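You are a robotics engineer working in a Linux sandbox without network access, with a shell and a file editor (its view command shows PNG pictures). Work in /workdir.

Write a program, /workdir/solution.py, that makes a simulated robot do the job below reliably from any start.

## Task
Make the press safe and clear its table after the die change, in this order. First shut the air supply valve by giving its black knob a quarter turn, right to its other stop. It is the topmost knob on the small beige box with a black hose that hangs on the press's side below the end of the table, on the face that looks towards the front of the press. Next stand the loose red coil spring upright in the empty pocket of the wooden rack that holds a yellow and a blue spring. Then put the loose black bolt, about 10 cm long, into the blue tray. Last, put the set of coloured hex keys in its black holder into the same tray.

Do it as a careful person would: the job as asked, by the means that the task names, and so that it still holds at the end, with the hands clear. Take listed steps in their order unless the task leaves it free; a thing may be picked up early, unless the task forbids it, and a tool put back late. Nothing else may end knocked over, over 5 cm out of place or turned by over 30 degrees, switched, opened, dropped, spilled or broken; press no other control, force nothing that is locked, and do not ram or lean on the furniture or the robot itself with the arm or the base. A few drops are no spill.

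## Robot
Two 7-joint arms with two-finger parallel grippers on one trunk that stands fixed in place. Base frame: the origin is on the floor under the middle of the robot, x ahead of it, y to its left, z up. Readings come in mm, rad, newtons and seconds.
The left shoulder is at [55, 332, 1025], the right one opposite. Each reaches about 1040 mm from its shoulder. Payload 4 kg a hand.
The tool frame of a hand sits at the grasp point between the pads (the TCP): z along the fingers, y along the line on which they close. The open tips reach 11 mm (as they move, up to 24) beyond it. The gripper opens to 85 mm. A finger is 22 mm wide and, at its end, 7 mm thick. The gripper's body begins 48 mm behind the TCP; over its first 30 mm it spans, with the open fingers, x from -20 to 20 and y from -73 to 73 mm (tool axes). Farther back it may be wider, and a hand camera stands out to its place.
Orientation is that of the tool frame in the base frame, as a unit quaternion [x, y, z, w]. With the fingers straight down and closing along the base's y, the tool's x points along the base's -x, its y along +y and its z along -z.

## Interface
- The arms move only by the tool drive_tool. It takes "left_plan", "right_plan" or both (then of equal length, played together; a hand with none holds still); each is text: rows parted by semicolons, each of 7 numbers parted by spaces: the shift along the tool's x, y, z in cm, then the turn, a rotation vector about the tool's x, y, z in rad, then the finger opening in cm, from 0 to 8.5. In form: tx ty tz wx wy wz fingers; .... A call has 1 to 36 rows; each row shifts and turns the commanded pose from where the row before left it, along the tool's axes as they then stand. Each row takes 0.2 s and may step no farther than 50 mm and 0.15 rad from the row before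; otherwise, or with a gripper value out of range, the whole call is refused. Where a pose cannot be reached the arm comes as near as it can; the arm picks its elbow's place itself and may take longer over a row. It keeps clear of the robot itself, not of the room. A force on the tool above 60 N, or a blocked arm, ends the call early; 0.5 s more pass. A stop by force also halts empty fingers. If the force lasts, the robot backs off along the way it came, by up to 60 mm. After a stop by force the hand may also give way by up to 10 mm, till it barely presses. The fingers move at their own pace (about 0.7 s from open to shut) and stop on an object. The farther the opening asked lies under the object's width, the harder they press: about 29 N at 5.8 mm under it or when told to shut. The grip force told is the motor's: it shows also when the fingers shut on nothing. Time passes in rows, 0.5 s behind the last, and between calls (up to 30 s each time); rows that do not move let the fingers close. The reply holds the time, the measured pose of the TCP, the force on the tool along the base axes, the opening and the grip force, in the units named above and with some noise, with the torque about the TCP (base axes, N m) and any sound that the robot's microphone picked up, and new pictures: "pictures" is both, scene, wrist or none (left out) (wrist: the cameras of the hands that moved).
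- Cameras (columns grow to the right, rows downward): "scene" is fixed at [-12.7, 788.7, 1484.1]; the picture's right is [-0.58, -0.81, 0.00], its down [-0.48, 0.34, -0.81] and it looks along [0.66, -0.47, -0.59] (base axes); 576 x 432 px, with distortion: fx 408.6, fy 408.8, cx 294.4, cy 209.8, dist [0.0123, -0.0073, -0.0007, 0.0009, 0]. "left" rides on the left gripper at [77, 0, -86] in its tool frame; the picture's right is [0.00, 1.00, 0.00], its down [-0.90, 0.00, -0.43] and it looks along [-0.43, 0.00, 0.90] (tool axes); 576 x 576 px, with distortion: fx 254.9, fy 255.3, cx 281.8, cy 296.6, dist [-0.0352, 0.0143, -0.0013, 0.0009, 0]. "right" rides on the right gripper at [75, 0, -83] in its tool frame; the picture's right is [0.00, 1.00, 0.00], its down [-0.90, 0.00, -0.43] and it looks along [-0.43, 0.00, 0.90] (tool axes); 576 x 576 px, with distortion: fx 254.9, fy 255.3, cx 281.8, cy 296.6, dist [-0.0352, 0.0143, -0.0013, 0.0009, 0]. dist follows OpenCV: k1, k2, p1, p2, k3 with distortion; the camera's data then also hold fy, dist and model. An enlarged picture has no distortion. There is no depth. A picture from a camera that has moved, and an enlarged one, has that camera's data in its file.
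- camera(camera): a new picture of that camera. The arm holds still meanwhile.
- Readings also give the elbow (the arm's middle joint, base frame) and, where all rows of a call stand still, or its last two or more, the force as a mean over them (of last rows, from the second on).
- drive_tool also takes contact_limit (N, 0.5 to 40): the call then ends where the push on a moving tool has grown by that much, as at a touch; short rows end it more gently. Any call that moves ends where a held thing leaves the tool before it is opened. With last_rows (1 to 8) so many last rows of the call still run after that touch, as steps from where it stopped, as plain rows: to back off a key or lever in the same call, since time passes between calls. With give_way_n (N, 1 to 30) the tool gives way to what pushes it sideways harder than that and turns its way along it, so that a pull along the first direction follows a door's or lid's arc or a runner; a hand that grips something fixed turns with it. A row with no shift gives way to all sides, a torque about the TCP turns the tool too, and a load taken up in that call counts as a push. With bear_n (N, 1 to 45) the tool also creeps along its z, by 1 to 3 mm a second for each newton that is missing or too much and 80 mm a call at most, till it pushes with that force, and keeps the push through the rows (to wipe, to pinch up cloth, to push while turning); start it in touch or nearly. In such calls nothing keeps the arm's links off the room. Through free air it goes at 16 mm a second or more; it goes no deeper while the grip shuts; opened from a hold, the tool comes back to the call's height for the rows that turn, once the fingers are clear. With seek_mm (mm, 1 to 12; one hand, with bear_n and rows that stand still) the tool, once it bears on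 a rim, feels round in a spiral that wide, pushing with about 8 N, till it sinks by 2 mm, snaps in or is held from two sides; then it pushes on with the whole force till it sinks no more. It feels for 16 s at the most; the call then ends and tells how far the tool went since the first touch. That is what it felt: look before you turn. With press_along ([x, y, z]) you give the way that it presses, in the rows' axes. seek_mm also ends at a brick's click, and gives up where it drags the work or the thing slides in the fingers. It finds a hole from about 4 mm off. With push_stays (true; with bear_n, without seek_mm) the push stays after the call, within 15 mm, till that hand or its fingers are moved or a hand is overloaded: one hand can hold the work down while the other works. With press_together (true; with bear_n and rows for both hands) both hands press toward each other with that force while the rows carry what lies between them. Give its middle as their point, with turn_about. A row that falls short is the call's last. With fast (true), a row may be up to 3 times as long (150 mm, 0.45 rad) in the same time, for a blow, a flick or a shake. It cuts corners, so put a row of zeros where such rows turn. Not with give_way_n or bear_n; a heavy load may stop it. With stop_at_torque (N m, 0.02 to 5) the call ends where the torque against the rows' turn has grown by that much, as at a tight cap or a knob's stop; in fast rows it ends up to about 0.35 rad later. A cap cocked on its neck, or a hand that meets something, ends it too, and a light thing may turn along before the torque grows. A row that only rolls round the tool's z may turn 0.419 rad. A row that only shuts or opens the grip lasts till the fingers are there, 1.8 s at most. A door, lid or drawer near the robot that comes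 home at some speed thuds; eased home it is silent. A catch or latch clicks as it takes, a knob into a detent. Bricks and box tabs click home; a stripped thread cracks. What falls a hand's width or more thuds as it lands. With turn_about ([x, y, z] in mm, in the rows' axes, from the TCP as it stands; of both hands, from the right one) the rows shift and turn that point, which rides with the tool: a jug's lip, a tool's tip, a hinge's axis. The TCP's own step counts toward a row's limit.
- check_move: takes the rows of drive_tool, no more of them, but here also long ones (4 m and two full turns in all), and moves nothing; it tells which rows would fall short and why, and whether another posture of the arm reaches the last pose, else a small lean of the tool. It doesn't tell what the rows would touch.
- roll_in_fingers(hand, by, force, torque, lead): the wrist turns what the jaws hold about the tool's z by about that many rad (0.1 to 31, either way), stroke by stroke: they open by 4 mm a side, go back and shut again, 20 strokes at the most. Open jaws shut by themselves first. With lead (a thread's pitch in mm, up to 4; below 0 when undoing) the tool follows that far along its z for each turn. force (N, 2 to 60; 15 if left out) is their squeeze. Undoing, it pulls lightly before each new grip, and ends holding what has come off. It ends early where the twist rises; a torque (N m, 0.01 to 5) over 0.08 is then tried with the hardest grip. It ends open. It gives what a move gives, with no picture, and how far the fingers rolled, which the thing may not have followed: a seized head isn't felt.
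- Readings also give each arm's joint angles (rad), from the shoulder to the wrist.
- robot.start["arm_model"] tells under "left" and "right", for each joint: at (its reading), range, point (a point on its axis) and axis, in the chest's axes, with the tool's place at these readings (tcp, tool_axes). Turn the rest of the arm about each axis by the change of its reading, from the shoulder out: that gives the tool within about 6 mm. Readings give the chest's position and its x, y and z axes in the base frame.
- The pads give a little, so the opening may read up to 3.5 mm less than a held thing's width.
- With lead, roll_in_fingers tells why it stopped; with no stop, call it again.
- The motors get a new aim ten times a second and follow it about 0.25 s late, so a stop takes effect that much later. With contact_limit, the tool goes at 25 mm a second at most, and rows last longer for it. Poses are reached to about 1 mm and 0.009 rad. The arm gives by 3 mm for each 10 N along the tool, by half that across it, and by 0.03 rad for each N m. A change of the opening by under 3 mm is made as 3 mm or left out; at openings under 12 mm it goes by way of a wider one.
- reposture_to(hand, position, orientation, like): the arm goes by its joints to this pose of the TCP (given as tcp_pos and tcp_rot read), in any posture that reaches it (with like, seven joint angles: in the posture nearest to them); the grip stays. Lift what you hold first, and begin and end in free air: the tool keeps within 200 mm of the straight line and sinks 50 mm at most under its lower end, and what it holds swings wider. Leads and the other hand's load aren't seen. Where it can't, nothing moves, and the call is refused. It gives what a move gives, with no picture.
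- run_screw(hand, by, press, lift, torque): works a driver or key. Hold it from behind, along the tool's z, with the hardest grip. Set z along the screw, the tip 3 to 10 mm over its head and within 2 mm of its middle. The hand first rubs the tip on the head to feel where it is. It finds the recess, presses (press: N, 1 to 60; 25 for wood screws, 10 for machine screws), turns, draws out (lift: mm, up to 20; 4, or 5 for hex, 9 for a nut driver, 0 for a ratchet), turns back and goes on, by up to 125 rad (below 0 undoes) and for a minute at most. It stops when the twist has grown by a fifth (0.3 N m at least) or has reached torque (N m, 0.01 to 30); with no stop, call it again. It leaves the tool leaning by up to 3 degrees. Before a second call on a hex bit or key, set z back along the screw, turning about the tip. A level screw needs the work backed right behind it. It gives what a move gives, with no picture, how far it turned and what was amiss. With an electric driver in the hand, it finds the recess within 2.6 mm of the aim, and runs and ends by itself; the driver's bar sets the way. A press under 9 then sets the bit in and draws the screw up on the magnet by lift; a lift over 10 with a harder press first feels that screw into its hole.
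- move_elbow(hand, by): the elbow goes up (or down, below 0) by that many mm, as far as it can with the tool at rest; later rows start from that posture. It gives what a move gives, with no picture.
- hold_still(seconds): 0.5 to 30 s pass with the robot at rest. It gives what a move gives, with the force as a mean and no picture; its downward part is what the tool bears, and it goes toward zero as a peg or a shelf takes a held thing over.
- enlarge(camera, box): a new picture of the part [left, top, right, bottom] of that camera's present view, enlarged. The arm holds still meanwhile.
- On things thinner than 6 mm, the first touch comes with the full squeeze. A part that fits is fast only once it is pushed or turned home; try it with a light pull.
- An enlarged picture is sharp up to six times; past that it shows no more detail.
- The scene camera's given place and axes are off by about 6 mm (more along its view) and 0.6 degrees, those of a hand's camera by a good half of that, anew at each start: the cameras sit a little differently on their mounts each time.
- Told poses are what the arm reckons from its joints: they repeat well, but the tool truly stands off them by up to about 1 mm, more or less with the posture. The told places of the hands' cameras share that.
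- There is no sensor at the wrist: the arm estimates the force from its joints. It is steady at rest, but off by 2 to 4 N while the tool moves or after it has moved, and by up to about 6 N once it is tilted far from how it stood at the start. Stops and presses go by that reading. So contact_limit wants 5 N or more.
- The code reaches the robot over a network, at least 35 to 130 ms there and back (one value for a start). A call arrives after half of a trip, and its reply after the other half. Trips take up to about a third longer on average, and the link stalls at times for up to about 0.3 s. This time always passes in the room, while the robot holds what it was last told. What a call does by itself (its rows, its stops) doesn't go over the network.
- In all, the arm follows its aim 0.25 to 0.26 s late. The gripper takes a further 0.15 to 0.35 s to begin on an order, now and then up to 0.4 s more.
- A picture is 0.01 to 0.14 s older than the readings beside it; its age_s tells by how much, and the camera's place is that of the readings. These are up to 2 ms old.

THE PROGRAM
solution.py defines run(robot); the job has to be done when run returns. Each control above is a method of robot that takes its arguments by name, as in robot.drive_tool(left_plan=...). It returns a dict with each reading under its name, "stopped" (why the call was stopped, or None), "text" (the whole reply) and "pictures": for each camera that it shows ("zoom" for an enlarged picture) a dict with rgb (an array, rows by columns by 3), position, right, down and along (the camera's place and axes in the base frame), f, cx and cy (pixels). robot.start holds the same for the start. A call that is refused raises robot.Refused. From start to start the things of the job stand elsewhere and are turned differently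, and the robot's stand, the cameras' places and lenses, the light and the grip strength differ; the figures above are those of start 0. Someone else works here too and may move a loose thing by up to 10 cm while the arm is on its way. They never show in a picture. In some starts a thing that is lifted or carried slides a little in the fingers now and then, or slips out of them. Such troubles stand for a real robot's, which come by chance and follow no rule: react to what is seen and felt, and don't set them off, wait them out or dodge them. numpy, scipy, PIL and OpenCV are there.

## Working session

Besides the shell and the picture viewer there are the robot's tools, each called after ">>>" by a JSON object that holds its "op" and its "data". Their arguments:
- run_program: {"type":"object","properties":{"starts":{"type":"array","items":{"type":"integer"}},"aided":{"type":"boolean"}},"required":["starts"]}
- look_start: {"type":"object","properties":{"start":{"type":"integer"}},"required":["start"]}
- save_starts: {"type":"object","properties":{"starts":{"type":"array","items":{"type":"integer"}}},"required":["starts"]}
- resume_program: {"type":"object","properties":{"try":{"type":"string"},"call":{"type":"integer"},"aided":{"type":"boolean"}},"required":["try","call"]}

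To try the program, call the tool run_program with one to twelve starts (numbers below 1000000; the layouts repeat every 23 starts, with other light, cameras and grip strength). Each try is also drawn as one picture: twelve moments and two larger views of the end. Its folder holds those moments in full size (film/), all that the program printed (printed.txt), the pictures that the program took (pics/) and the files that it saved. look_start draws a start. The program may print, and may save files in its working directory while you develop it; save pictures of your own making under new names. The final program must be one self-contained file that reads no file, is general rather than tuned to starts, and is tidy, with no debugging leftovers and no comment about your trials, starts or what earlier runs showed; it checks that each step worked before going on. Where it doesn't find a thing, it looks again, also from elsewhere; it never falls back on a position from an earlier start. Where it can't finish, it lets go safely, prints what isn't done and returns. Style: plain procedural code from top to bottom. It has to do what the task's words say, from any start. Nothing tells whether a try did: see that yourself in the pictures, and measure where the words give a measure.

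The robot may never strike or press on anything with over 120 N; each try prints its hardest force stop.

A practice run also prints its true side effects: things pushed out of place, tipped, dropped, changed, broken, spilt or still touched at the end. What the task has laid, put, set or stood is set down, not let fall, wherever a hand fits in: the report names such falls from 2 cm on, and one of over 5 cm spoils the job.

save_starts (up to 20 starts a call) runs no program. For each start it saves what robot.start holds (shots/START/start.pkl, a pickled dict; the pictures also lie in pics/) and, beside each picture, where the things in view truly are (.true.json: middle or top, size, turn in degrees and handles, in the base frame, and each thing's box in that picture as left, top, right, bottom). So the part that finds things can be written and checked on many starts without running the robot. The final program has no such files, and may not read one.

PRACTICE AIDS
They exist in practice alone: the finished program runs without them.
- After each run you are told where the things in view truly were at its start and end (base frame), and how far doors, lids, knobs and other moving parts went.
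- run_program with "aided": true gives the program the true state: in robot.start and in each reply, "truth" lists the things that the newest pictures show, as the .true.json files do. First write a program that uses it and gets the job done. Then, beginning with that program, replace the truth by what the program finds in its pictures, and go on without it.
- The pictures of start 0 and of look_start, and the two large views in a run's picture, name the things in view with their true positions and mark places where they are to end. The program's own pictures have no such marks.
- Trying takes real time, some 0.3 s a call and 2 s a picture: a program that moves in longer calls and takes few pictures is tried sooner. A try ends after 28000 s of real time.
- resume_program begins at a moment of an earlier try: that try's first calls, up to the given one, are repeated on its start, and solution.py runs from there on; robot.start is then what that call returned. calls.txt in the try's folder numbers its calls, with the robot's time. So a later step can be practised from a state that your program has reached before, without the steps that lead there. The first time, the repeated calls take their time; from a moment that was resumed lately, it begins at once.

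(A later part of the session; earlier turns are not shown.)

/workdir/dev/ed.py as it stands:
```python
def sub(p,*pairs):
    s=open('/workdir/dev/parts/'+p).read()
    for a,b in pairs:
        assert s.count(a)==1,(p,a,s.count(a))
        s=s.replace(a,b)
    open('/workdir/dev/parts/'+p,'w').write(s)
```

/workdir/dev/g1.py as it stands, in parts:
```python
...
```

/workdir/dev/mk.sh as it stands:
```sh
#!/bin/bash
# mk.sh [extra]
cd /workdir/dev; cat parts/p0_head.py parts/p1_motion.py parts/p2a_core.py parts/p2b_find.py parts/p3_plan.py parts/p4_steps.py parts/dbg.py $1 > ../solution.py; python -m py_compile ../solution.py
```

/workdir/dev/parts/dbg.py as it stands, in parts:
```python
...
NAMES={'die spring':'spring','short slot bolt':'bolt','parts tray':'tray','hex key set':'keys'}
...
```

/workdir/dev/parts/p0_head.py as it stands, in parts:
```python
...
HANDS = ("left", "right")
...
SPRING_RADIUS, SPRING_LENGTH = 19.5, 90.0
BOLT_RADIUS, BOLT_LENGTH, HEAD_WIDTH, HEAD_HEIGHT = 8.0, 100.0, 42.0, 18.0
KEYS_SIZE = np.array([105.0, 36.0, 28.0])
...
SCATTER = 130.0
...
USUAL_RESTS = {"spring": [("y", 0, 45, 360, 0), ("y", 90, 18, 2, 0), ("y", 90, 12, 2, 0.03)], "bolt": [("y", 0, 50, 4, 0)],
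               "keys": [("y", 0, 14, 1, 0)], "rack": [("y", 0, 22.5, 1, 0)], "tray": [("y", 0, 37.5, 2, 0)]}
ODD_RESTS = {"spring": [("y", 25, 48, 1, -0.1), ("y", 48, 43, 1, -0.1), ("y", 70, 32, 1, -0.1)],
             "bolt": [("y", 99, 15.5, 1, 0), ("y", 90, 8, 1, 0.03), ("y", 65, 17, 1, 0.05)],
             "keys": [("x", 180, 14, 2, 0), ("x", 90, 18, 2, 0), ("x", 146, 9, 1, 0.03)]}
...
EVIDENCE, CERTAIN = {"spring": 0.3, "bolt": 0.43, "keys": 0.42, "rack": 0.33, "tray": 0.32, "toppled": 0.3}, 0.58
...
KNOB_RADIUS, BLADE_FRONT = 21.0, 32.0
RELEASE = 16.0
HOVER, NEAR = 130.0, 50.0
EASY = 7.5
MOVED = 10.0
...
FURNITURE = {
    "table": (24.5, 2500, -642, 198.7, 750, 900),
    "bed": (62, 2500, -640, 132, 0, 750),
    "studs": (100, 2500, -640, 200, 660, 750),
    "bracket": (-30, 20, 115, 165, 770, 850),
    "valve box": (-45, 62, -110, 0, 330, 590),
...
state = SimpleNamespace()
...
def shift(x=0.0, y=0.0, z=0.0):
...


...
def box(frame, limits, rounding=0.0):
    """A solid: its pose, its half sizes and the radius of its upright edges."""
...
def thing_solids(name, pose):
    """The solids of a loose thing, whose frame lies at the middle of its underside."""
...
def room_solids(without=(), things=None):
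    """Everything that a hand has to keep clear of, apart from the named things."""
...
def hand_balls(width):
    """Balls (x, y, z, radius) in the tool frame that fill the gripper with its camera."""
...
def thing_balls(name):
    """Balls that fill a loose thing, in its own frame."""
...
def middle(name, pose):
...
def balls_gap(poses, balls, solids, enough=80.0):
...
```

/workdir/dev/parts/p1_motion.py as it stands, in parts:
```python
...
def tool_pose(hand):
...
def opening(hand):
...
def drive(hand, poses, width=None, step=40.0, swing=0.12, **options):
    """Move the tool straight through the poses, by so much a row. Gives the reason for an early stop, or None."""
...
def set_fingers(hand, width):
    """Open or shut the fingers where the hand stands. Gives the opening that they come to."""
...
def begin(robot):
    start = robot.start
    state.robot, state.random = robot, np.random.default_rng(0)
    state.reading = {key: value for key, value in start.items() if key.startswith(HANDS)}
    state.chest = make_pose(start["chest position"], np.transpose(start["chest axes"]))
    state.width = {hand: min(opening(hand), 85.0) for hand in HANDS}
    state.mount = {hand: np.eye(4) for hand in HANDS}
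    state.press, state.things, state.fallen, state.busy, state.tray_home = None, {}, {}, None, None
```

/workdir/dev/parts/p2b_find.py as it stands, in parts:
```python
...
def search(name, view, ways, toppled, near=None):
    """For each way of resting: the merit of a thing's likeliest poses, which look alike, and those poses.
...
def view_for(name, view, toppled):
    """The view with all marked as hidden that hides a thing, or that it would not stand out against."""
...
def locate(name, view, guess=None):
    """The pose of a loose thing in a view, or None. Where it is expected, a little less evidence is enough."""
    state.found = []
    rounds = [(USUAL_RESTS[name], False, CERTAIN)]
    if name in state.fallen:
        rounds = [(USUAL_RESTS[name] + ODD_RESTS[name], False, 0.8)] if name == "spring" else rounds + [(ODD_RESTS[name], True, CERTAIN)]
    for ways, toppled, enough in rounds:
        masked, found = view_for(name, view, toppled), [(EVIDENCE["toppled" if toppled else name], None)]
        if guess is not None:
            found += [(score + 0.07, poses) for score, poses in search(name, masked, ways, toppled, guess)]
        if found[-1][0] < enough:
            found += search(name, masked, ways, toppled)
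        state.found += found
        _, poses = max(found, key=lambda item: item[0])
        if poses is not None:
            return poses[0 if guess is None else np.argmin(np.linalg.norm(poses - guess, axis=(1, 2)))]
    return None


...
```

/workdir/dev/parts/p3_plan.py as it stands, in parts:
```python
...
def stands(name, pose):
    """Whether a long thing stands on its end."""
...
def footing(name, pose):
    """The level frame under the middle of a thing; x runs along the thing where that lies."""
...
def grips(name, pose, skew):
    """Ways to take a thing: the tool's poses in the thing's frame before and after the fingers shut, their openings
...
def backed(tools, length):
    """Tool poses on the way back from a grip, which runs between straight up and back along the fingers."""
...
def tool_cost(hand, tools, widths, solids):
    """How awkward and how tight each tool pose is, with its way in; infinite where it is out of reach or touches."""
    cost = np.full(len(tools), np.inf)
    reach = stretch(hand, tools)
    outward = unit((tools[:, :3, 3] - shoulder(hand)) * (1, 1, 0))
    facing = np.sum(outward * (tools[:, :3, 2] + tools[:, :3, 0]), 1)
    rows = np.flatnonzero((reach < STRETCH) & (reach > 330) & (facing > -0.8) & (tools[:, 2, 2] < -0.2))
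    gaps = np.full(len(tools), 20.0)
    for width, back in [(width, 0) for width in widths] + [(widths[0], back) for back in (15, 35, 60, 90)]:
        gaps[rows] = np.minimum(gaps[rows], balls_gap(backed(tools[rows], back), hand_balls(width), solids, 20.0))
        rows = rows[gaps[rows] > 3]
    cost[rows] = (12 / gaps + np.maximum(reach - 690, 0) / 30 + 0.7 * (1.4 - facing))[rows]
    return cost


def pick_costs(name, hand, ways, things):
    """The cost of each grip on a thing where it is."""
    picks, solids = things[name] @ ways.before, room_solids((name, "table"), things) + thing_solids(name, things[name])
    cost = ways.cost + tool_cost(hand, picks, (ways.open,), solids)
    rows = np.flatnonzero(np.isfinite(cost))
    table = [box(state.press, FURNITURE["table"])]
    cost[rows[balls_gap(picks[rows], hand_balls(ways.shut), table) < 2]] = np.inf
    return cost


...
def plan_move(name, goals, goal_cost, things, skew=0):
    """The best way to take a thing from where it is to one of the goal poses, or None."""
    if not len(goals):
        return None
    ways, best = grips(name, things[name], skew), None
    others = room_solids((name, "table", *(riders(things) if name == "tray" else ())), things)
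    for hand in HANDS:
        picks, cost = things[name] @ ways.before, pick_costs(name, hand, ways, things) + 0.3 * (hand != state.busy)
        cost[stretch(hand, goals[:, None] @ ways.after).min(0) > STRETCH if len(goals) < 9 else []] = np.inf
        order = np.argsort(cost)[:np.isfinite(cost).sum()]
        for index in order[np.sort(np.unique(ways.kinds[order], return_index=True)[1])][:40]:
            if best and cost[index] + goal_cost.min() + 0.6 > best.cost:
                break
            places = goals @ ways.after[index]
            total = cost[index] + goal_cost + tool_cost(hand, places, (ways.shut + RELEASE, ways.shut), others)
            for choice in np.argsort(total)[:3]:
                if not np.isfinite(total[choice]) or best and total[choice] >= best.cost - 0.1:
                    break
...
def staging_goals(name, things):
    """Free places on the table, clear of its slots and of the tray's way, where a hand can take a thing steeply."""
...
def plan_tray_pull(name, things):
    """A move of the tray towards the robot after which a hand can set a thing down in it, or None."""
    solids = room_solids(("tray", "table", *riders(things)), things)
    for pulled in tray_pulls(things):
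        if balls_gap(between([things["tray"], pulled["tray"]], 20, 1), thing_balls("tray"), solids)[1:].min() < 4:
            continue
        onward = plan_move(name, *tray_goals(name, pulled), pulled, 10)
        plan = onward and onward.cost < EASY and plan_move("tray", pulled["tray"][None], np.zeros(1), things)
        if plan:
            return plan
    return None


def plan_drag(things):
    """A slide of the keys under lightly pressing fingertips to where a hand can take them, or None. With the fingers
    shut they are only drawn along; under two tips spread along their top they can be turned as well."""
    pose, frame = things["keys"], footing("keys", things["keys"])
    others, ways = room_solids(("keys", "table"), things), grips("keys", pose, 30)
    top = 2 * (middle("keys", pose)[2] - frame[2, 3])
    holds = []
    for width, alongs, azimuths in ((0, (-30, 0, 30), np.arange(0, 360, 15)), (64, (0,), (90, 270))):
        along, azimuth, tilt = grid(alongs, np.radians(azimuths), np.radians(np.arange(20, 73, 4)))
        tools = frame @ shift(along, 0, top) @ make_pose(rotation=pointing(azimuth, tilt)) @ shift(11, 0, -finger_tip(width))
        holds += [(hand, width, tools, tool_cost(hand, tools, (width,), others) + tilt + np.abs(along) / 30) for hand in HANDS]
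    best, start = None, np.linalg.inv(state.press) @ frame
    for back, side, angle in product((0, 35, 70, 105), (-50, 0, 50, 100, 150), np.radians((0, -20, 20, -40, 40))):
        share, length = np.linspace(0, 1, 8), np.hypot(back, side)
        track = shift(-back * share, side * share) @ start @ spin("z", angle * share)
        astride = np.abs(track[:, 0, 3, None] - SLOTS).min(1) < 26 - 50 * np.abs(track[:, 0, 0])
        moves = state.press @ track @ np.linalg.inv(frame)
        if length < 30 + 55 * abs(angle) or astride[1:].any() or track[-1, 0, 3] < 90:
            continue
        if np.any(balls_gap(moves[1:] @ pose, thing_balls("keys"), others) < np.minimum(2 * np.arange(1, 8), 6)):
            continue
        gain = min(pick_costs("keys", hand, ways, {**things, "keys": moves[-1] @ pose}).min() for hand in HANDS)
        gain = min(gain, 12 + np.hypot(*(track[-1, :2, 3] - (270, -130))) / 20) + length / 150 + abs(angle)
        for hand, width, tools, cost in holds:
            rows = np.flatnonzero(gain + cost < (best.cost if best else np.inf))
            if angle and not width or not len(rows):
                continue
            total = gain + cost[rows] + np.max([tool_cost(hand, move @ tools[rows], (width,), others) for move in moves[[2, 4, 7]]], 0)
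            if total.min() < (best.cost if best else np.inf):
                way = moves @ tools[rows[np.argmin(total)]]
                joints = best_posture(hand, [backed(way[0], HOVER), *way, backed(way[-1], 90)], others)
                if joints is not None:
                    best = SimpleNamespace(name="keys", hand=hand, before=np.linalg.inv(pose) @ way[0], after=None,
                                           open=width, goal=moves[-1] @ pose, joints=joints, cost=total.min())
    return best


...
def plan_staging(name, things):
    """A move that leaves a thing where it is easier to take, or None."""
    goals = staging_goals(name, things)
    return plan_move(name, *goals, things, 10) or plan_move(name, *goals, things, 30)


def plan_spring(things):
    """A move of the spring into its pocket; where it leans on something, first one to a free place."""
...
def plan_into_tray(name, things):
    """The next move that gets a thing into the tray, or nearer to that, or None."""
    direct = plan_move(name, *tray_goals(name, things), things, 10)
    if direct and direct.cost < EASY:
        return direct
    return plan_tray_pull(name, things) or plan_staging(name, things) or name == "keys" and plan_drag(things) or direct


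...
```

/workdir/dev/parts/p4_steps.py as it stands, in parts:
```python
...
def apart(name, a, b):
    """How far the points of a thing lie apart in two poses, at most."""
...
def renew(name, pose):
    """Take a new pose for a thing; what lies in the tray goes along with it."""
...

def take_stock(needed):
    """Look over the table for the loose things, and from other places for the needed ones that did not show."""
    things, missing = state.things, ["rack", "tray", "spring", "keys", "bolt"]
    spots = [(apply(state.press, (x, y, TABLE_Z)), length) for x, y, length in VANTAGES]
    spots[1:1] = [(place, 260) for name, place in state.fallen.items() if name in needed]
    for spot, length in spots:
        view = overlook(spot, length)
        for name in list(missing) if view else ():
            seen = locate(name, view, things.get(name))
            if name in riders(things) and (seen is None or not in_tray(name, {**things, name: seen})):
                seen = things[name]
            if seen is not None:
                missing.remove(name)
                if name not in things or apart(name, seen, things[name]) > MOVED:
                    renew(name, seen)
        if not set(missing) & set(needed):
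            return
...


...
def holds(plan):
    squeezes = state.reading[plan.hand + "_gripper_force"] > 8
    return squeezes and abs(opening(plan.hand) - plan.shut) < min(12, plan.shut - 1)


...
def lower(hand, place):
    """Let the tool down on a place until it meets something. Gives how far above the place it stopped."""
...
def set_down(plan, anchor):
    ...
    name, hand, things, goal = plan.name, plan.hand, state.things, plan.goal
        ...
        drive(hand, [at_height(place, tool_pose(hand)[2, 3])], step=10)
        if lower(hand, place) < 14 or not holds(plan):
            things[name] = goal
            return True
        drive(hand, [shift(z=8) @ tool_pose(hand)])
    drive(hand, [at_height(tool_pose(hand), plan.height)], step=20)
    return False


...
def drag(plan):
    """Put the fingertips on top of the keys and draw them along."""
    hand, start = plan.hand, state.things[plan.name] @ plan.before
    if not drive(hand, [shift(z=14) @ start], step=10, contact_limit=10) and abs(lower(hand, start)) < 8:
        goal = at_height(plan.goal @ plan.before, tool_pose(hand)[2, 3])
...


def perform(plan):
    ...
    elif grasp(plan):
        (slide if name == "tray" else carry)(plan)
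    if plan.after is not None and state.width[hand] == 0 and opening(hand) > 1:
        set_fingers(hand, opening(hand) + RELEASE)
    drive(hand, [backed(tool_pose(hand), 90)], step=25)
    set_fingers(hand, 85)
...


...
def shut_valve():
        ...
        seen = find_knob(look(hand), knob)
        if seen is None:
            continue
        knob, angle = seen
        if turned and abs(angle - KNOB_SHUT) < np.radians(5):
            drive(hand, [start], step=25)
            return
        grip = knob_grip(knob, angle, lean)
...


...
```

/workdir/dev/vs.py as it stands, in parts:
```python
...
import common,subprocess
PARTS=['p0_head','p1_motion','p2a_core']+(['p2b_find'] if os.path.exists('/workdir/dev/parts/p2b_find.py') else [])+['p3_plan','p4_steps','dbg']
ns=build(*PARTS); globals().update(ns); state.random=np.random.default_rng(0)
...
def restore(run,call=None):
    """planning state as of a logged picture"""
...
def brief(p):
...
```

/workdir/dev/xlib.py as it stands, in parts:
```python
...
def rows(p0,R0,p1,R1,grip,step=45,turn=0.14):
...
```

View /workdir/dev/t.png

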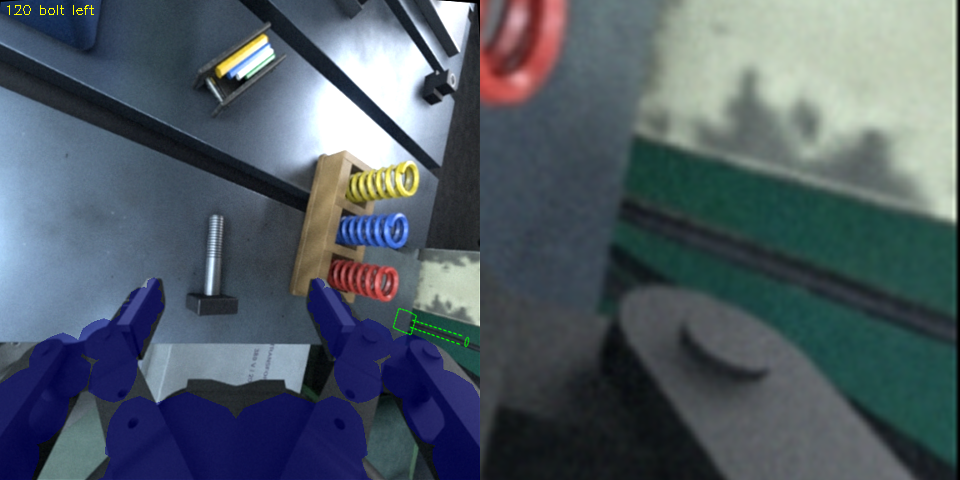

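```bash
cd /workdir/dev; cp -r parts parts_v2; cat > h1.py <<'E'
from ed import sub
sub('p2b_find.py',
('''    """The pose of a loose thing in a view, or None. Where it is expected, a little less evidence is enough."""
    state.found = []
    rounds = [(USUAL_RESTS[name], False, CERTAIN)]
    if name in state.fallen:
        rounds = [(USUAL_RESTS[name] + ODD_RESTS[name], False, 0.8)] if name == "spring" else rounds + [(ODD_RESTS[name], True, CERTAIN)]
    for ways, toppled, enough in rounds:
        masked, found = view_for(name, view, toppled), [(EVIDENCE["toppled" if toppled else name], None)]
        if guess is not None:
            found += [(score + 0.07, poses) for score, poses in search(name, masked, ways, toppled, guess)]
        if found[-1][0] < enough:
            found += search(name, masked, ways, toppled)
''','''    """The pose of a loose thing in a view, or None. The nearer to where it is expected, the less evidence it takes."""
    state.found = []
    rounds = [(USUAL_RESTS[name], False, EVIDENCE[name], CERTAIN)]
    if name == "spring" and name in state.fallen:
        rounds = [(USUAL_RESTS[name] + ODD_RESTS[name], False, EVIDENCE[name], 0.8)]
    elif name in state.fallen:
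        rounds.append((ODD_RESTS[name], True, EVIDENCE["toppled"], CERTAIN))
        if guess is not None and guess[2, 2] < 0.99:
            rounds.insert(0, (ODD_RESTS[name], True, 0.5, CERTAIN))
    for ways, toppled, least, enough in rounds:
        masked, found = view_for(name, view, toppled), [(least, None)]
        if guess is not None:
            found += [(score + 0.07, poses) for score, poses in search(name, masked, ways, toppled, guess)]
        if found[-1][0] < enough:
            for score, poses in search(name, masked, ways, toppled):
                off = 0 if guess is None else np.linalg.norm(middle(name, poses[0]) - middle(name, guess))
                found.append((score - max(off - SCATTER, 0) / 2500, poses))
'''))
sub('p3_plan.py',
('''    cost[rows] = (12 / gaps + np.maximum(reach - 690, 0) / 30 + 0.7 * (1.4 - facing))[rows]
    return cost
''','''    cost[rows] = (12 / gaps + np.maximum(reach - 690, 0) / 30 + 0.7 * (1.4 - facing))[rows]
    for failed in state.failed:
        cost += 2 * (np.linalg.norm((tools - failed)[:, :3] * (60, 60, 60, 1), axis=(1, 2)) < 25)
    return cost
'''),
('''    table = [box(state.press, FURNITURE["table"])]
    cost[rows[balls_gap(picks[rows], hand_balls(ways.shut), table) < 2]] = np.inf
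''','''    below = [box(state.press, FURNITURE["table"])] + thing_solids(name, things[name])[1:2 * (name == "bolt")]
    cost[rows[balls_gap(picks[rows], hand_balls(ways.shut), below) < 2]] = np.inf
'''),
('onward and onward.cost < EASY and','onward and onward.cost < state.tolerated and'),
('if direct and direct.cost < EASY:','if direct and direct.cost < state.tolerated:'),
('''def plan_drag(things):
    """A slide of the keys under lightly pressing fingertips to where a hand can take them, or None. With the fingers
    shut they are only drawn along; under two tips spread along their top they can be turned as well."""
    pose, frame = things["keys"], footing("keys", things["keys"])
    others, ways = room_solids(("keys", "table"), things), grips("keys", pose, 30)
    top = 2 * (middle("keys", pose)[2] - frame[2, 3])
''','''def plan_drag(name, things):
    """A slide of a lying thing under lightly pressing fingertips to where a hand can take it, or None. With the fingers
    shut it is only drawn along; under two tips spread along its top it can be turned as well."""
    pose, frame = things[name], footing(name, things[name])
    if stands(name, pose):
        return None
    others, ways = room_solids((name, "table"), things), grips(name, pose, 30)
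    top = middle(name, pose)[2] - frame[2, 3] + {"spring": SPRING_RADIUS, "bolt": BOLT_RADIUS, "keys": KEYS_SIZE[2] / 2}[name]
'''),
('''    for width, alongs, azimuths in ((0, (-30, 0, 30), np.arange(0, 360, 15)), (64, (0,), (90, 270))):''',
 '''    for width, alongs, azimuths in ((0, (-30, 0, 30), np.arange(0, 360, 15)), (SPREAD, (0,), (90, 270))):'''),
('''        holds += [(hand, width, tools, tool_cost(hand, tools, (width,), others) + tilt + np.abs(along) / 30) for hand in HANDS]
''','''        for hand in HANDS:
            cost = tool_cost(hand, tools, (width,), others) + tool_cost(hand, backed(tools, NEAR), (SPREAD,), others) / 10
            holds.append((hand, width, tools, cost + tilt + np.abs(along) / 30))
'''),
('thing_balls("keys"), others) < np.minimum','thing_balls(name), others) < np.minimum'),
('pick_costs("keys", hand, ways, {**things, "keys": moves[-1] @ pose})','pick_costs(name, hand, ways, {**things, name: moves[-1] @ pose})'),
('''SimpleNamespace(name="keys", hand=hand, before=np.linalg.inv(pose) @ way[0], after=None,
                                           open=width, goal''','''SimpleNamespace(name=name, hand=hand, before=np.linalg.inv(pose) @ way[0], after=None,
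                                           open=SPREAD, shut=width, goal'''),
('''    """A move that leaves a thing where it is easier to take, or None."""
    goals = staging_goals(name, things)
    return plan_move(name, *goals, things, 10) or plan_move(name, *goals, things, 30)
''','''    """A move or a drag that leaves a thing where it is easier to take, or None."""
    goals = staging_goals(name, things)
    return plan_move(name, *goals, things, 10) or plan_move(name, *goals, things, 30) or plan_drag(name, things)
'''),
(''' or name == "keys" and plan_drag(things) or direct''',''' or direct'''),
)
sub('p4_steps.py',
('''        if seen is not None:
            renew(name, seen)
        if seen is None or apart(name, seen, planned) > MOVED:
''','''        if seen is None:
            state.failed.append(planned @ plan.before)
        else:
            renew(name, seen)
        if seen is None or apart(name, seen, planned) > MOVED:
'''),
('''        drive(hand, [shift(z=8) @ tool_pose(hand)])
    drive(hand, [at_height''','''        drive(hand, [shift(z=8) @ tool_pose(hand)])
    state.failed.append(goal @ plan.after)
    drive(hand, [at_height'''),
('''    """Put the fingertips on top of the keys and draw them along."""
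    hand, start = plan.hand, state.things[plan.name] @ plan.before
''','''    """Put the fingertips on top of a thing and draw it along."""
    hand, start = plan.hand, state.things[plan.name] @ plan.before
    state.failed.append(start)
    set_fingers(hand, plan.shut)
'''),
('''        (slide if name == "tray" else carry)(plan)
''','''        (slide if name == "tray" else carry)(plan)
    else:
        state.failed.append(things[name] @ plan.before)
'''),
('''    take_stock(needed)
    for _ in range(16):
        if done(state.things):
            return
''','''    take_stock(needed)
    state.failed = []
    for attempt in range(16):
        if done(state.things):
            return
        state.tolerated = EASY + attempt / 2
'''))
sub('p1_motion.py',('''    state.press, state.things, state.fallen, state.busy, state.tray_home = None, {}, {}, None, None
''','''    state.press, state.things, state.fallen, state.failed = None, {}, {}, []
    state.busy, state.tray_home, state.tolerated = None, None, EASY
'''))
sub('p0_head.py',('RELEASE = 16.0\n','RELEASE, SPREAD = 16.0, 64.0\n'))
E
python h1.py; ./mk.sh; cat > g3.py <<'E'
from vs import *
e=restore('023_start80'); th=state.things; t=time.time()
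print(brief(plan_spring(th)),time.time()-t)
e=restore('024_start37',92); th=state.things; t=time.time()
print(brief(plan_into_tray('keys',th)),time.time()-t)
E
python g3.py
```

```text
drag-spring/r/c4.4/t56 to [ 991. -235.  918.] 11.03817081451416
drag-keys/r/c4.9/t64 to [ 962. -310.  900.] 6.8989481925964355
```

```bash
cd /workdir/dev; cat > skip.py <<'E'

_ts=take_stock
def shut_valve():
    state.tag='stock'
    for t in getattr(state,'truth',None) or state.robot.start.get('truth',[]): pass
    _ts(())
    for t in state.truth:
        if t['name'] in NAMES and t.get('tilt',0)>8: state.fallen[NAMES[t['name']]]=np.array(t['centre'],float); state.things.pop(NAMES[t['name']],None)
E
./mk.sh skip.py; grep -n "left the tool" ../runs/021_start28/debug.txt | cut -c1-120; sed -n '125,135p' ../runs/021_start28/calls.txt | cut -c1-100; tail -3 ../runs/023_start80/calls.txt | cut -c1-100;  tail -2 ../runs/021_start28/calls.txt | cut -c1-100
```

```text
157:  [127] 293.0 drive l [ 833.9  355.4 1021. ] w0.0 g14.3 F[-1.8, -0.9, 0.0] stopped in row 5 (left hand): the held th
125 289.6 s drive_tool
126 291.4 s drive_tool
127 293.0 s drive_tool
128 294.4 s drive_tool
129 296.1 s drive_tool
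130 296.2 s camera
131 303.6 s reposture_to
132 305.9 s reposture_to
133 305.9 s camera
134 313.1 s reposture_to
135 313.1 s camera
38 87.8 s camera
39 92.0 s reposture_to
40 93.9 s reposture_to
163 375.0 s reposture_to
164 376.8 s reposture_to
```

>>> {"op": "resume_program", "data": {"try": "021_start28", "call": 129, "aided": true}}

```text
start 28: the program ran to its end; ended at 565 s after 122 calls; force stops 0; side effects: nut tray was pushed out of place; picture: runs/025_start28/film.png
truly, at the start (base frame, mm): air supply valve middle [504.0, 311.0, 533.0], turned to 45.0 degrees (shut -45.0, open 45.0); die spring middle [746.0, 210.0, 945.0], turned -7.0 degrees; free spring pocket top [831.0, 180.0, 911.0], turned 135.0 degrees; short slot bolt middle [672.0, 394.0, 950.0], turned 60.0 degrees; parts tray middle [780.0, 680.0, 937.0], turned -48.0 degrees; hex key set middle [943.0, 400.0, 914.0], turned 102.0 degrees
truly, at the end (base frame, mm): air supply valve middle [504.0, 311.0, 533.0], turned to -45.0 degrees (shut -45.0, open 45.0); die spring middle [829.0, 178.0, 957.0], turned 26.0 degrees; free spring pocket top [831.0, 180.0, 911.0], turned 135.0 degrees; short slot bolt middle [695.0, 594.0, 954.0], turned 24.0 degrees; parts tray middle [752.0, 633.0, 937.0], turned -76.0 degrees; hex key set middle [784.0, 629.0, 918.0], turned 163.0 degrees
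truly, parts that move: air supply valve turns from -45 (shut) to 45 (open) degrees: 45 at the start, -45 to 45 on the way, -45 at the end; left run button slides from 0 (shut) to 6 (open) mm: -0 at the start, -0 to -0 on the way, -0 at the end
move-keys/l/c5/t25 move-keys/l/c5/t30 move-keys/l/c5/t30 SLIP SLIP move-keys/l/c5/t30 SLIP move-keys/l/c5/t40 SLIP move-keys/l/c5/t30
```

>>> {"op": "resume_program", "data": {"try": "023_start80", "call": 40, "aided": true}}

```text
start 80: the program ran to its end; ended at 731 s after 243 calls; force stops 0; side effects: none; picture: runs/026_start80/film.png
truly, at the start (base frame, mm): air supply valve middle [676.0, -86.0, 533.0], turned to 45.0 degrees (shut -45.0, open 45.0); die spring middle [753.0, -270.0, 945.0], turned -180.0 degrees; free spring pocket top [815.0, -410.0, 911.0], turned 90.0 degrees; short slot bolt middle [760.0, -9.0, 950.0], turned -171.0 degrees; parts tray middle [941.0, -21.0, 937.0], turned 174.0 degrees; hex key set middle [837.0, -270.0, 914.0], turned 80.0 degrees
truly, at the end (base frame, mm): air supply valve middle [676.0, -86.0, 533.0], turned to 45.0 degrees (shut -45.0, open 45.0); die spring middle [814.0, -409.0, 957.0], turned -118.0 degrees; free spring pocket top [815.0, -410.0, 911.0], turned 90.0 degrees; short slot bolt middle [917.0, -79.0, 954.0], turned 172.0 degrees; parts tray middle [947.0, -20.0, 937.0], turned 175.0 degrees; hex key set middle [951.0, 9.0, 918.0], turned -175.0 degrees
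truly, parts that move: air supply valve turns from -45 (shut) to 45 (open) degrees: 45 at the start, 45 to 45 on the way, 45 at the end
drag-spring/r/c4/t56 drag-spring/r/c6/t64 drag-spring/r/c5/t48 drag-spring/r/c5/t64 move-spring/r/c14/t67 move-spring/r/c3/t15 move-bolt/r/c5/t45 move-keys/l/c6/t65 move-tray/l/c3/t55 move-keys/r/c5/t30 move-tray/l/c3/t55
```

```bash
cd /workdir/runs; awk '/PLAN move-keys/{f=1} f' 025_start28/debug.txt | grep -v "locate \(rack\|tray\|spring\|bolt\)" | grep -v "picture stock" | sed 's/stopped in row//; s/hand): the//' | cut -c1-150 | sed -n 1,100p
```

```text
PLAN move-keys/l/c5/t25 from [796.2  319.64 920.61] to [725.88 245.3  928.  ]
  [25] 370.3 drive l [ 566.5  407.4 1197. ] w64.0 g0.0 F[0.2, 2.3, -0.5]  
  [29] 376.3 drive l [ 778.9  347.2 1056.7] w64.0 g0.1 F[-0.9, -0.5, -0.4]  
  [30] picture keys back 130 keys [804. 327. 901.] 135
     locate keys [0.63] ([806.0, 326.0, 909.0], 135, 'up -0.8') err 2.0 -1.2 0.0 yaw 0.0 tilt 146 moved 4 0.4s
  [31] 378.2 drive l [794.8 337.  978.7] w64.0 g0.1 F[0.0, 0.2, 2.7]  
  [32] picture keys back 50 keys [804. 327. 901.] 135
     locate keys [0.61] ([805.0, 328.0, 909.0], 136, 'up -0.8') err 1.2 0.5 0.0 yaw 0.0 tilt 146 moved 2 0.6s
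  [33] 381.4 drive l [801.8 331.3 930. ] w64.0 g0.0 F[-1.8, 1.5, 1.9]  
  [34] 383.2 drive l [802.  331.  932.3] w41.2 g21.4 F[-1.1, -1.5, 3.1]  
  [35] 384.7 drive l [801.8 332.1 959.3] w37.9 g21.0 F[-0.5, 0.4, -2.8]  
  [36] 387.3 drive l [717.9 255.4 961.3] w37.9 g20.8 F[0.1, 1.9, -3.2]  
  [37] 388.0 drive l [718.1 255.1 961.5] w37.9 g20.7 F[0.6, 0.0, -3.5]  
  [38] 389.4 drive l [719.1 255.2 943.8] w37.9 g21.2 F[-0.7, 0.7, 3.5]  
  [39] 390.9 drive l [718.9 255.3 943.7] w37.9 g21.5 F[-0.9, 0.5, 0.2]  5 (left  force on the tool changed by as much as was asked; the c 
  [40] 392.0 drive l [718.8 255.2 943.6] w54.4 g0.0 F[-0.8, 0.6, 1.1]  
  [41] 393.4 drive l [ 692.1  273.6 1028.1] w54.4 g0.1 F[0.3, -0.8, -0.3]  
  [42] 394.8 drive l [ 692.3  273.8 1028.2] w85.2 g0.0 F[0.4, -0.2, -0.4]  
  [43] picture keys left keys [725. 254. 914.] -165
     locate keys [0.5, 0.43, 0.46, 0.25] ([724.0, 256.0, 914.0], -165, 'up -1.0') err -1.1 1.9 -4.0 yaw 0.0 tilt 90 moved 11 1.7s
     locate keys [0.42, 0.35, 0.35, 0.18, 0.21, 0.42, 0.35, 0.35, 0.18] ([726.0, 250.0, 914.0], -165, 'up -1.0') err 0.7 -4.4 -4.0 yaw 0.0 tilt 90 mov
PLAN move-keys/l/c5/t30 from [723.9  255.89 928.  ] to [782.73 629.35 932.  ]
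  [46] 411.4 drive l [ 566.7  407.6 1196.8] w64.3 g0.0 F[-1.1, -1.6, 1.0]  
  [48] 414.9 drive l [ 685.   245.8 1055.1] w64.3 g0.0 F[0.1, 0.9, -1.2]  
  [49] picture keys back 130 keys [725. 254. 914.] -165
     locate keys [0.44, 0.38, 0.51, 0.23] ([726.0, 255.0, 918.0], 13, 'up 0.0') err 1.4 0.6 0.0 yaw 0.0 tilt 90 moved 98 1.7s
  [50] 417.4 drive l [ 686.3  245.8 1055.7] w64.3 g0.0 F[-0.3, 0.8, -1.0]  
PLAN move-keys/l/c5/t30 from [723.14 268.19 918.  ] to [786.54 642.82 922.  ]
  [51] 421.2 drive l [ 686.3  245.8 1055.8] w56.4 g0.1 F[-0.6, 0.8, 0.3]  
  [53] 422.8 drive l [ 688.   245.4 1057. ] w56.4 g0.0 F[0.2, 1.4, 0.2]  
  [54] picture keys back 130 keys [725. 254. 914.] -165
     locate keys [0.58] ([727.0, 255.0, 918.0], 14, 'up 0.0') err 1.9 0.7 0.0 yaw 0.0 tilt 90 moved 1 0.5s
  [55] 424.7 drive l [707.9 250.1 977.7] w56.4 g0.0 F[1.9, 0.1, -1.3]  
  [56] picture keys back 50 keys [725. 254. 914.] -165
     locate keys [0.64] ([728.0, 255.0, 918.0], 13, 'up 0.0') err 2.8 0.7 0.0 yaw 0.0 tilt 90 moved 1 0.3s
  [57] 427.7 drive l [721.2 252.8 931.6] w56.4 g0.1 F[0.4, 1.4, -0.4]  
  [58] 429.0 drive l [721.6 252.8 931.2] w28.1 g22.0 F[0.3, -0.1, 0.6]  
  [59] 431.1 drive l [ 722.2  253.5 1045.1] w0.0 g17.4 F[-1.0, -0.4, 1.0]  6 (left  held thing left the tool; the commanded pose is now the  
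  [60] 431.9 drive l [ 716.9  252.3 1063. ] w0.0 g18.0 F[1.2, 0.7, -2.2]  1 (left  held thing left the tool; the commanded pose is now the  
  [61] 433.7 drive l [ 717.   252.4 1062.9] w85.2 g0.1 F[0.8, 0.8, -1.3]  
  [62] picture keys left keys [725. 254. 914.] -165
     locate keys [0.61] ([727.0, 255.0, 918.0], 15, 'up 0.0') err 2.0 0.9 0.0 yaw 0.0 tilt 90 moved 2 0.3s
     locate keys [0.45, 0.37, 0.38, 0.18, 0.14, 0.45, 0.37, 0.38, 0.17] ([724.0, 254.0, 918.0], 11, 'up 0.0') err -0.9 0.4 0.0 yaw 0.0 tilt 90 moved 5
PLAN move-keys/l/c5/t30 from [723.44 268.44 918.  ] to [786.54 642.82 922.  ]
  [65] 448.8 drive l [ 566.5  407.5 1197.5] w55.9 g0.0 F[-0.8, -0.7, -1.7]  
  [67] 452.2 drive l [ 688.8  245.3 1055.8] w55.9 g0.1 F[-0.9, 1.1, -1.2]  
  [68] picture keys back 130 keys [725. 254. 914.] -165
     locate keys [0.6] ([726.0, 254.0, 918.0], 13, 'up 0.0') err 1.4 -0.1 0.0 yaw 0.0 tilt 90 moved 3 0.4s
  [69] 454.1 drive l [707.7 249.7 978.3] w55.9 g0.1 F[-1.7, 0.4, -0.6]  
  [70] picture keys back 50 keys [725. 254. 914.] -165
     locate keys [0.6] ([728.0, 255.0, 918.0], 15, 'up 0.0') err 3.2 1.3 0.0 yaw 0.0 tilt 90 moved 3 0.4s
  [71] 457.1 drive l [722.1 253.7 931.1] w55.9 g0.0 F[-0.4, 2.2, -2.1]  
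  [72] 458.4 drive l [722.2 253.7 931.2] w28.1 g21.6 F[-0.4, 1.6, -2.0]  
  [73] 460.2 drive l [ 721.7  253.  1044. ] w28.1 g21.9 F[0.3, -1.1, -2.3]  
  [74] 461.8 drive l [ 745.2  406.9 1045.2] w0.0 g17.5 F[0.1, 0.5, 0.2]  6 (left  held thing left the tool; the commanded pose is now the  
  [75] 463.2 drive l [ 721.7  406.2 1131.7] w0.0 g17.4 F[0.2, -0.3, -0.6]  
  [76] 464.9 drive l [ 721.8  406.1 1132.1] w84.8 g0.1 F[0.1, -0.5, -0.4]  
  [77] picture keys left keys [765. 446. 914.] -80
     locate keys [0.24, 0.38, 0.5, 0.27, 0.2, 0.25, 0.38, 0.5, 0.26] ([765.0, 446.0, 918.0], 101, 'up 0.0') err 0.5 -0.1 0.0 yaw 0.0 tilt 90 moved 85 
     locate keys [0.51, 0.44, 0.44, 0.19] ([762.0, 446.0, 918.0], 99, 'up 0.0') err -2.8 -0.3 0.0 yaw 0.0 tilt 90 moved 5 1.6s
PLAN move-keys/l/c5/t40 from [751.75 443.25 918.  ] to [743.58 276.97 918.  ]
  [80] 487.1 drive l [ 566.   407.1 1197.1] w78.0 g0.1 F[1.1, 1.5, 0.2]  
  [84] 494.6 drive l [ 756.2  394.5 1052.2] w78.0 g0.0 F[-0.7, 1.4, -0.7]  
  [85] picture keys back 130 keys [765. 446. 914.] -80
     locate keys [0.65] ([765.0, 446.0, 918.0], 100, 'up 0.0') err -0.3 0.3 0.0 yaw 0.0 tilt 90 moved 1 0.5s
  [86] 496.5 drive l [760.8 421.2 976.2] w78.0 g0.1 F[-1.7, 0.8, 0.4]  
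  [87] picture keys back 50 keys [765. 446. 914.] -80
     locate keys [0.59] ([765.0, 448.0, 918.0], 101, 'up 0.0') err -0.2 1.8 0.0 yaw 0.0 tilt 90 moved 2 0.3s
  [88] 499.6 drive l [763.5 440.9 928.7] w78.0 g0.0 F[-1.4, 1.0, 1.8]  
  [89] 501.3 drive l [763.5 440.4 930.9] w28.1 g22.4 F[-0.3, 0.1, 4.6]  
  [90] 502.2 drive l [763.  440.2 947.5] w28.1 g21.7 F[-0.9, 0.1, -1.2]  
  [91] 505.2 drive l [736.1 263.1 949.8] w28.1 g22.3 F[0.7, 0.8, -3.3]  
  [92] 506.0 drive l [737.  263.4 952. ] w28.1 g0.0 F[-0.8, 1.7, -1.6]  
  [93] 507.1 drive l [735.7 262.5 951.9] w28.1 g21.5 F[-0.8, 2.5, -0.6]  2 (left  force on the tool changed by as much as was asked; the c 
  [94] 508.0 drive l [735.7 263.4 959.1] w28.1 g21.3 F[-0.8, 0.1, -3.4]  
  [95] 508.8 drive l [735.6 262.2 951.6] w28.1 g22.1 F[-0.8, 0.3, 1.4]  
  [96] 511.7 drive l [758.5 406.5 951.6] w0.0 g14.0 F[-1.0, -0.4, 1.6]  10 (left  held thing left the tool; the commanded pose is now the 
  [97] 513.1 drive l [ 746.5  377.9 1034.9] w0.0 g14.2 F[-0.3, 0.1, -1.1]  
  [98] 514.8 drive l [ 746.3  378.2 1035.6] w85.2 g0.1 F[-1.3, 0.5, -1.0]  
  [99] picture keys left keys [744. 381. 914.] -150
     locate keys [0.2, 0.43, 0.38, 0.36, 0.7] ([745.0, 382.0, 914.0], -149, 'up 1.0') err -1.9 -0.5 0.0 yaw 0.9 moved 120 6.3s
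     locate keys [0.69] ([742.0, 382.0, 914.0], -149, 'up 1.0') err 1.4 -1.7 0.0 yaw 1.4 moved 4 0.2s
PLAN move-keys/l/c5/t30 from [745.43 382.4  900.  ] to [782.73 629.35 904.  ]
  [102] 531.2 drive l [ 566.3  407.4 1197.1] w64.0 g0.1 F[0.3, 1.2, -1.3]  
  [104] 535.0 drive l [ 711.7  362.9 1055.7] w64.0 g0.1 F[-1.2, 0.8, -2.5]  
  [105] picture keys back 130 keys [744. 381. 914.] -150
     locate keys [0.76] ([745.0, 382.0, 914.0], -149, 'up 1.0') err -1.1 -0.5 0.0 yaw 0.9 moved 1 0.3s
  [106] 536.8 drive l [727.8 372.5 977.9] w64.0 g0.1 F[-1.1, -0.7, -0.4]  
  [107] picture keys back 50 keys [744. 381. 914.] -150
     locate keys [0.77] ([744.0, 381.0, 914.0], -149, 'up 1.0') err -0.0 0.1 0.0 yaw 0.6 moved 1 0.3s
  [108] 539.8 drive l [739.6 378.8 929.5] w64.0 g0.1 F[-3.0, -1.1, -0.5]  
  [109] 541.4 drive l [739.6 378.3 929.8] w36.0 g21.3 F[-2.3, -0.7, 0.2]  
  [110] 543.2 drive l [ 739.2  378.3 1043.1] w36.0 g21.5 F[3.1, 1.5, -1.7]  
  [111] 545.6 drive l [ 776.9  630.2 1047. ] w36.0 g21.7 F[1.6, -0.9, -1.6]  
  [112] picture keys over keys [ 782.  629. 1026.] 164
  [113] 548.0 drive l [ 778.2  630.3 1045.7] w36.0 g21.6 F[1.1, -0.3, -2.5]  
  [114] 552.6 drive l [778.8 631.  944.1] w36.0 g21.9 F[-0.7, 0.3, -2.7]  
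  [115] 554.9 drive l [778.6 629.7 936.5] w36.0 g21.7 F[-0.1, -0.4, -1.1]  8 (left  force on the tool changed by as much as was asked; the c 
  [116] 556.0 drive l [778.5 630.7 936.2] w52.4 g0.0 F[-0.4, -0.8, -1.8]  
  [117] 557.4 drive l [ 755.8  636.9 1023.2] w52.4 g0.0 F[-0.1, 1.7, -1.5]  
```

```bash
cd /workdir/dev; cat > h2.py <<'E'
from ed import sub
sub('p4_steps.py',
('''    squeezes = state.reading[plan.hand + "_gripper_force"] > 8
    return squeezes and abs(opening(plan.hand) - plan.shut) < min(12, plan.shut - 1)
''','''    """Whether the thing is between the fingers; where these do not press, they are shut again first."""
    if state.reading[plan.hand + "_gripper_force"] < 8:
        set_fingers(plan.hand, 0)
    return abs(opening(plan.hand) - plan.shut) < min(12, plan.shut - 1)
'''),
('if lower(hand, place) < 14 or','if lower(hand, place) < (20 if anchor == "rack" else 30) or'))
E
python h2.py; ./mk.sh; cat > g5.py <<'E'
import sys,glob,re,collections,numpy as np
S=collections.defaultdict(list)
for d in sorted(sum([glob.glob(f'/workdir/runs/{p}_start*/debug.txt') for p in sys.argv[1:]],[])):
    tag=''
    for l in open(d):
        if 'picture' in l:
            w=l.split(); tag=' '.join(w[2:5] if 'back' in l else w[2:4] if 'stock' not in l else w[2:3]); c=w[0]
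        m=re.search(r'locate (\w+) \[(.*?)\] (None|\(.*?\)) ?(err (\S+) (\S+) (\S+) yaw (\S+))?',l)
        if m and m[2]:
            sc=max(map(float,m[2].split(','))); e=np.linalg.norm([float(m[i]) for i in (5,6,7)]) if m[4] else np.nan
            S[(m[1],tag)].append((sc,e,d.split('/')[-2][1:].replace('_start','/')+c))
for k,v in sorted(S.items()):
    v.sort(); s=np.array([x[0] for x in v]); e=np.array([x[1] for x in v])
    print(f'{k[0]:6s} {k[1]:16s} n{len(v):3d} med {np.median(s):.2f} p10 {np.percentile(s,10):.2f} err med {np.nanmedian(e):.1f} max {np.nanmax(e):.1f} low',[(x[0],x[2]) for x in v[:2]])
E
python g5.py 020 021 024 2>/dev/null | sed "s/'//g"
```

```text
bolt   bolt back 130    n 28 med 0.68 p10 0.61 err med 1.0 max 8.2 low [(0.56, 21/25[78]), (0.59, 21/26[95])]
bolt   bolt back 50     n 28 med 0.69 p10 0.53 err med 0.9 max 9.4 low [(0.51, 21/23[73]), (0.52, 20/1[79])]
bolt   bolt left        n 28 med 0.71 p10 0.57 err med 1.5 max 9.1 low [(0.53, 24/42[83]), (0.55, 24/40[95])]
bolt   stock            n176 med 0.66 p10 0.46 err med 2.3 max 13.9 low [(0.34, 24/40[71]), (0.37, 24/40[20])]
keys   keys back 130    n 71 med 0.70 p10 0.37 err med 1.6 max 9.7 low [(0.36, 24/37[116]), (0.36, 24/37[146])]
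keys   keys back 50     n 51 med 0.74 p10 0.64 err med 1.4 max 18.2 low [(0.46, 21/25[103]), (0.46, 21/31[138])]
keys   keys left        n 45 med 0.77 p10 0.66 err med 0.9 max 7.3 low [(0.24, 21/28[130]), (0.65, 20/1[116])]
keys   stock            n180 med 0.67 p10 0.51 err med 2.4 max 14.2 low [(0.23, 21/28[140]), (0.25, 21/28[133])]
rack   spring over      n 24 med 0.53 p10 0.44 err med 1.1 max 9.9 low [(0.42, 24/40[60]), (0.43, 24/37[60])]
rack   stock            n174 med 0.60 p10 0.58 err med 2.1 max 8.5 low [(0.54, 24/36[22]), (0.55, 24/39[21])]
rack   survey           n 24 med 0.56 p10 0.52 err med 3.2 max 8.0 low [(0.49, 24/43[18]), (0.51, 24/36[18])]
spring spring back 130  n 26 med 0.88 p10 0.85 err med 0.9 max 8.9 low [(0.82, 24/39[53]), (0.84, 24/36[55])]
spring spring back 50   n 26 med 0.89 p10 0.88 err med 1.0 max 9.5 low [(0.86, 21/23[51]), (0.86, 24/41[51])]
spring spring left      n 26 med 0.81 p10 0.61 err med 1.3 max 9.8 low [(0.55, 20/1[67]), (0.57, 24/37[67])]
spring stock            n174 med 0.62 p10 0.59 err med 1.6 max 7.9 low [(0.56, 24/39[130]), (0.56, 24/39[69])]
tray   bolt over        n 24 med 0.62 p10 0.54 err med 2.1 max 7.4 low [(0.43, 21/23[78]), (0.54, 21/31[118])]
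tray   keys over        n 22 med 0.55 p10 0.45 err med 2.1 max 9.9 low [(0.42, 24/43[143]), (0.43, 24/39[141])]
tray   stock            n174 med 0.59 p10 0.49 err med 2.3 max 9.4 low [(0.37, 24/43[22]), (0.43, 21/26[21])]
tray   tray back 130    n 33 med 0.64 p10 0.59 err med 2.2 max 6.7 low [(0.53, 21/25[176]), (0.54, 21/25[137])]
tray   tray back 50     n 33 med 0.60 p10 0.47 err med 2.1 max 7.6 low [(0.44, 24/45[170]), (0.45, 21/25[139])]
tray   tray left        n 33 med 0.67 p10 0.56 err med 2.0 max 5.2 low [(0.49, 21/25[148]), (0.51, 21/25[187])]
```

```bash
cd /workdir/dev; python g5.py 024 2>/dev/null | sed "s/'//g" | cut -c1-70; python g1.py 024_start40 bolt 20,69,71 90; cp t.png t1.png; python g1.py 021_start31 keys 138; cp t.png t2.png;  python g1.py 024_start43 tray 22,143; python -c "
import cv2,numpy as np
a,b,c=[cv2.imread(f) for f in ('t1.png','t2.png','t.png')]
cv2.imwrite('t.png',np.vstack([a,np.hstack([b,c])]))"
```

```text
bolt   bolt back 130    n 11 med 0.69 p10 0.64 err med 1.2 max 2.1 low
bolt   bolt back 50     n 11 med 0.70 p10 0.64 err med 0.9 max 2.0 low
bolt   bolt left        n 11 med 0.69 p10 0.55 err med 1.7 max 3.8 low
bolt   stock            n 81 med 0.63 p10 0.43 err med 2.2 max 6.5 low
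keys   keys back 130    n 33 med 0.52 p10 0.36 err med 1.2 max 2.3 low
keys   keys back 50     n 17 med 0.74 p10 0.66 err med 1.0 max 3.2 low
keys   keys left        n 16 med 0.75 p10 0.67 err med 0.8 max 1.8 low
keys   stock            n 79 med 0.66 p10 0.53 err med 2.3 max 6.7 low
rack   spring over      n 10 med 0.53 p10 0.43 err med 1.2 max 2.4 low
rack   stock            n 79 med 0.59 p10 0.57 err med 2.2 max 3.8 low
rack   survey           n 10 med 0.55 p10 0.51 err med 2.8 max 5.2 low
spring spring back 130  n 10 med 0.88 p10 0.84 err med 0.9 max 1.9 low
spring spring back 50   n 10 med 0.89 p10 0.88 err med 1.1 max 1.9 low
spring spring left      n 10 med 0.80 p10 0.59 err med 1.1 max 3.0 low
spring stock            n 79 med 0.62 p10 0.60 err med 1.4 max 2.8 low
tray   bolt over        n 10 med 0.64 p10 0.57 err med 2.2 max 3.2 low
tray   keys over        n  9 med 0.52 p10 0.43 err med 2.1 max 3.7 low
tray   stock            n 79 med 0.58 p10 0.47 err med 2.2 max 8.4 low
tray   tray back 130    n 15 med 0.62 p10 0.60 err med 2.5 max 4.6 low
tray   tray back 50     n 15 med 0.66 p10 0.50 err med 2.3 max 6.4 low
tray   tray left        n 15 med 0.68 p10 0.59 err med 2.2 max 5.2 low
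20 stock [0.21 1.  ]
69 stock [0.25 1.  ]
71 stock [-0.38  0.2 ]
138 keys back 50 [0.49 0.51]
22 stock [0.36 0.5 ]
143 keys over [0.45 0.46]
```

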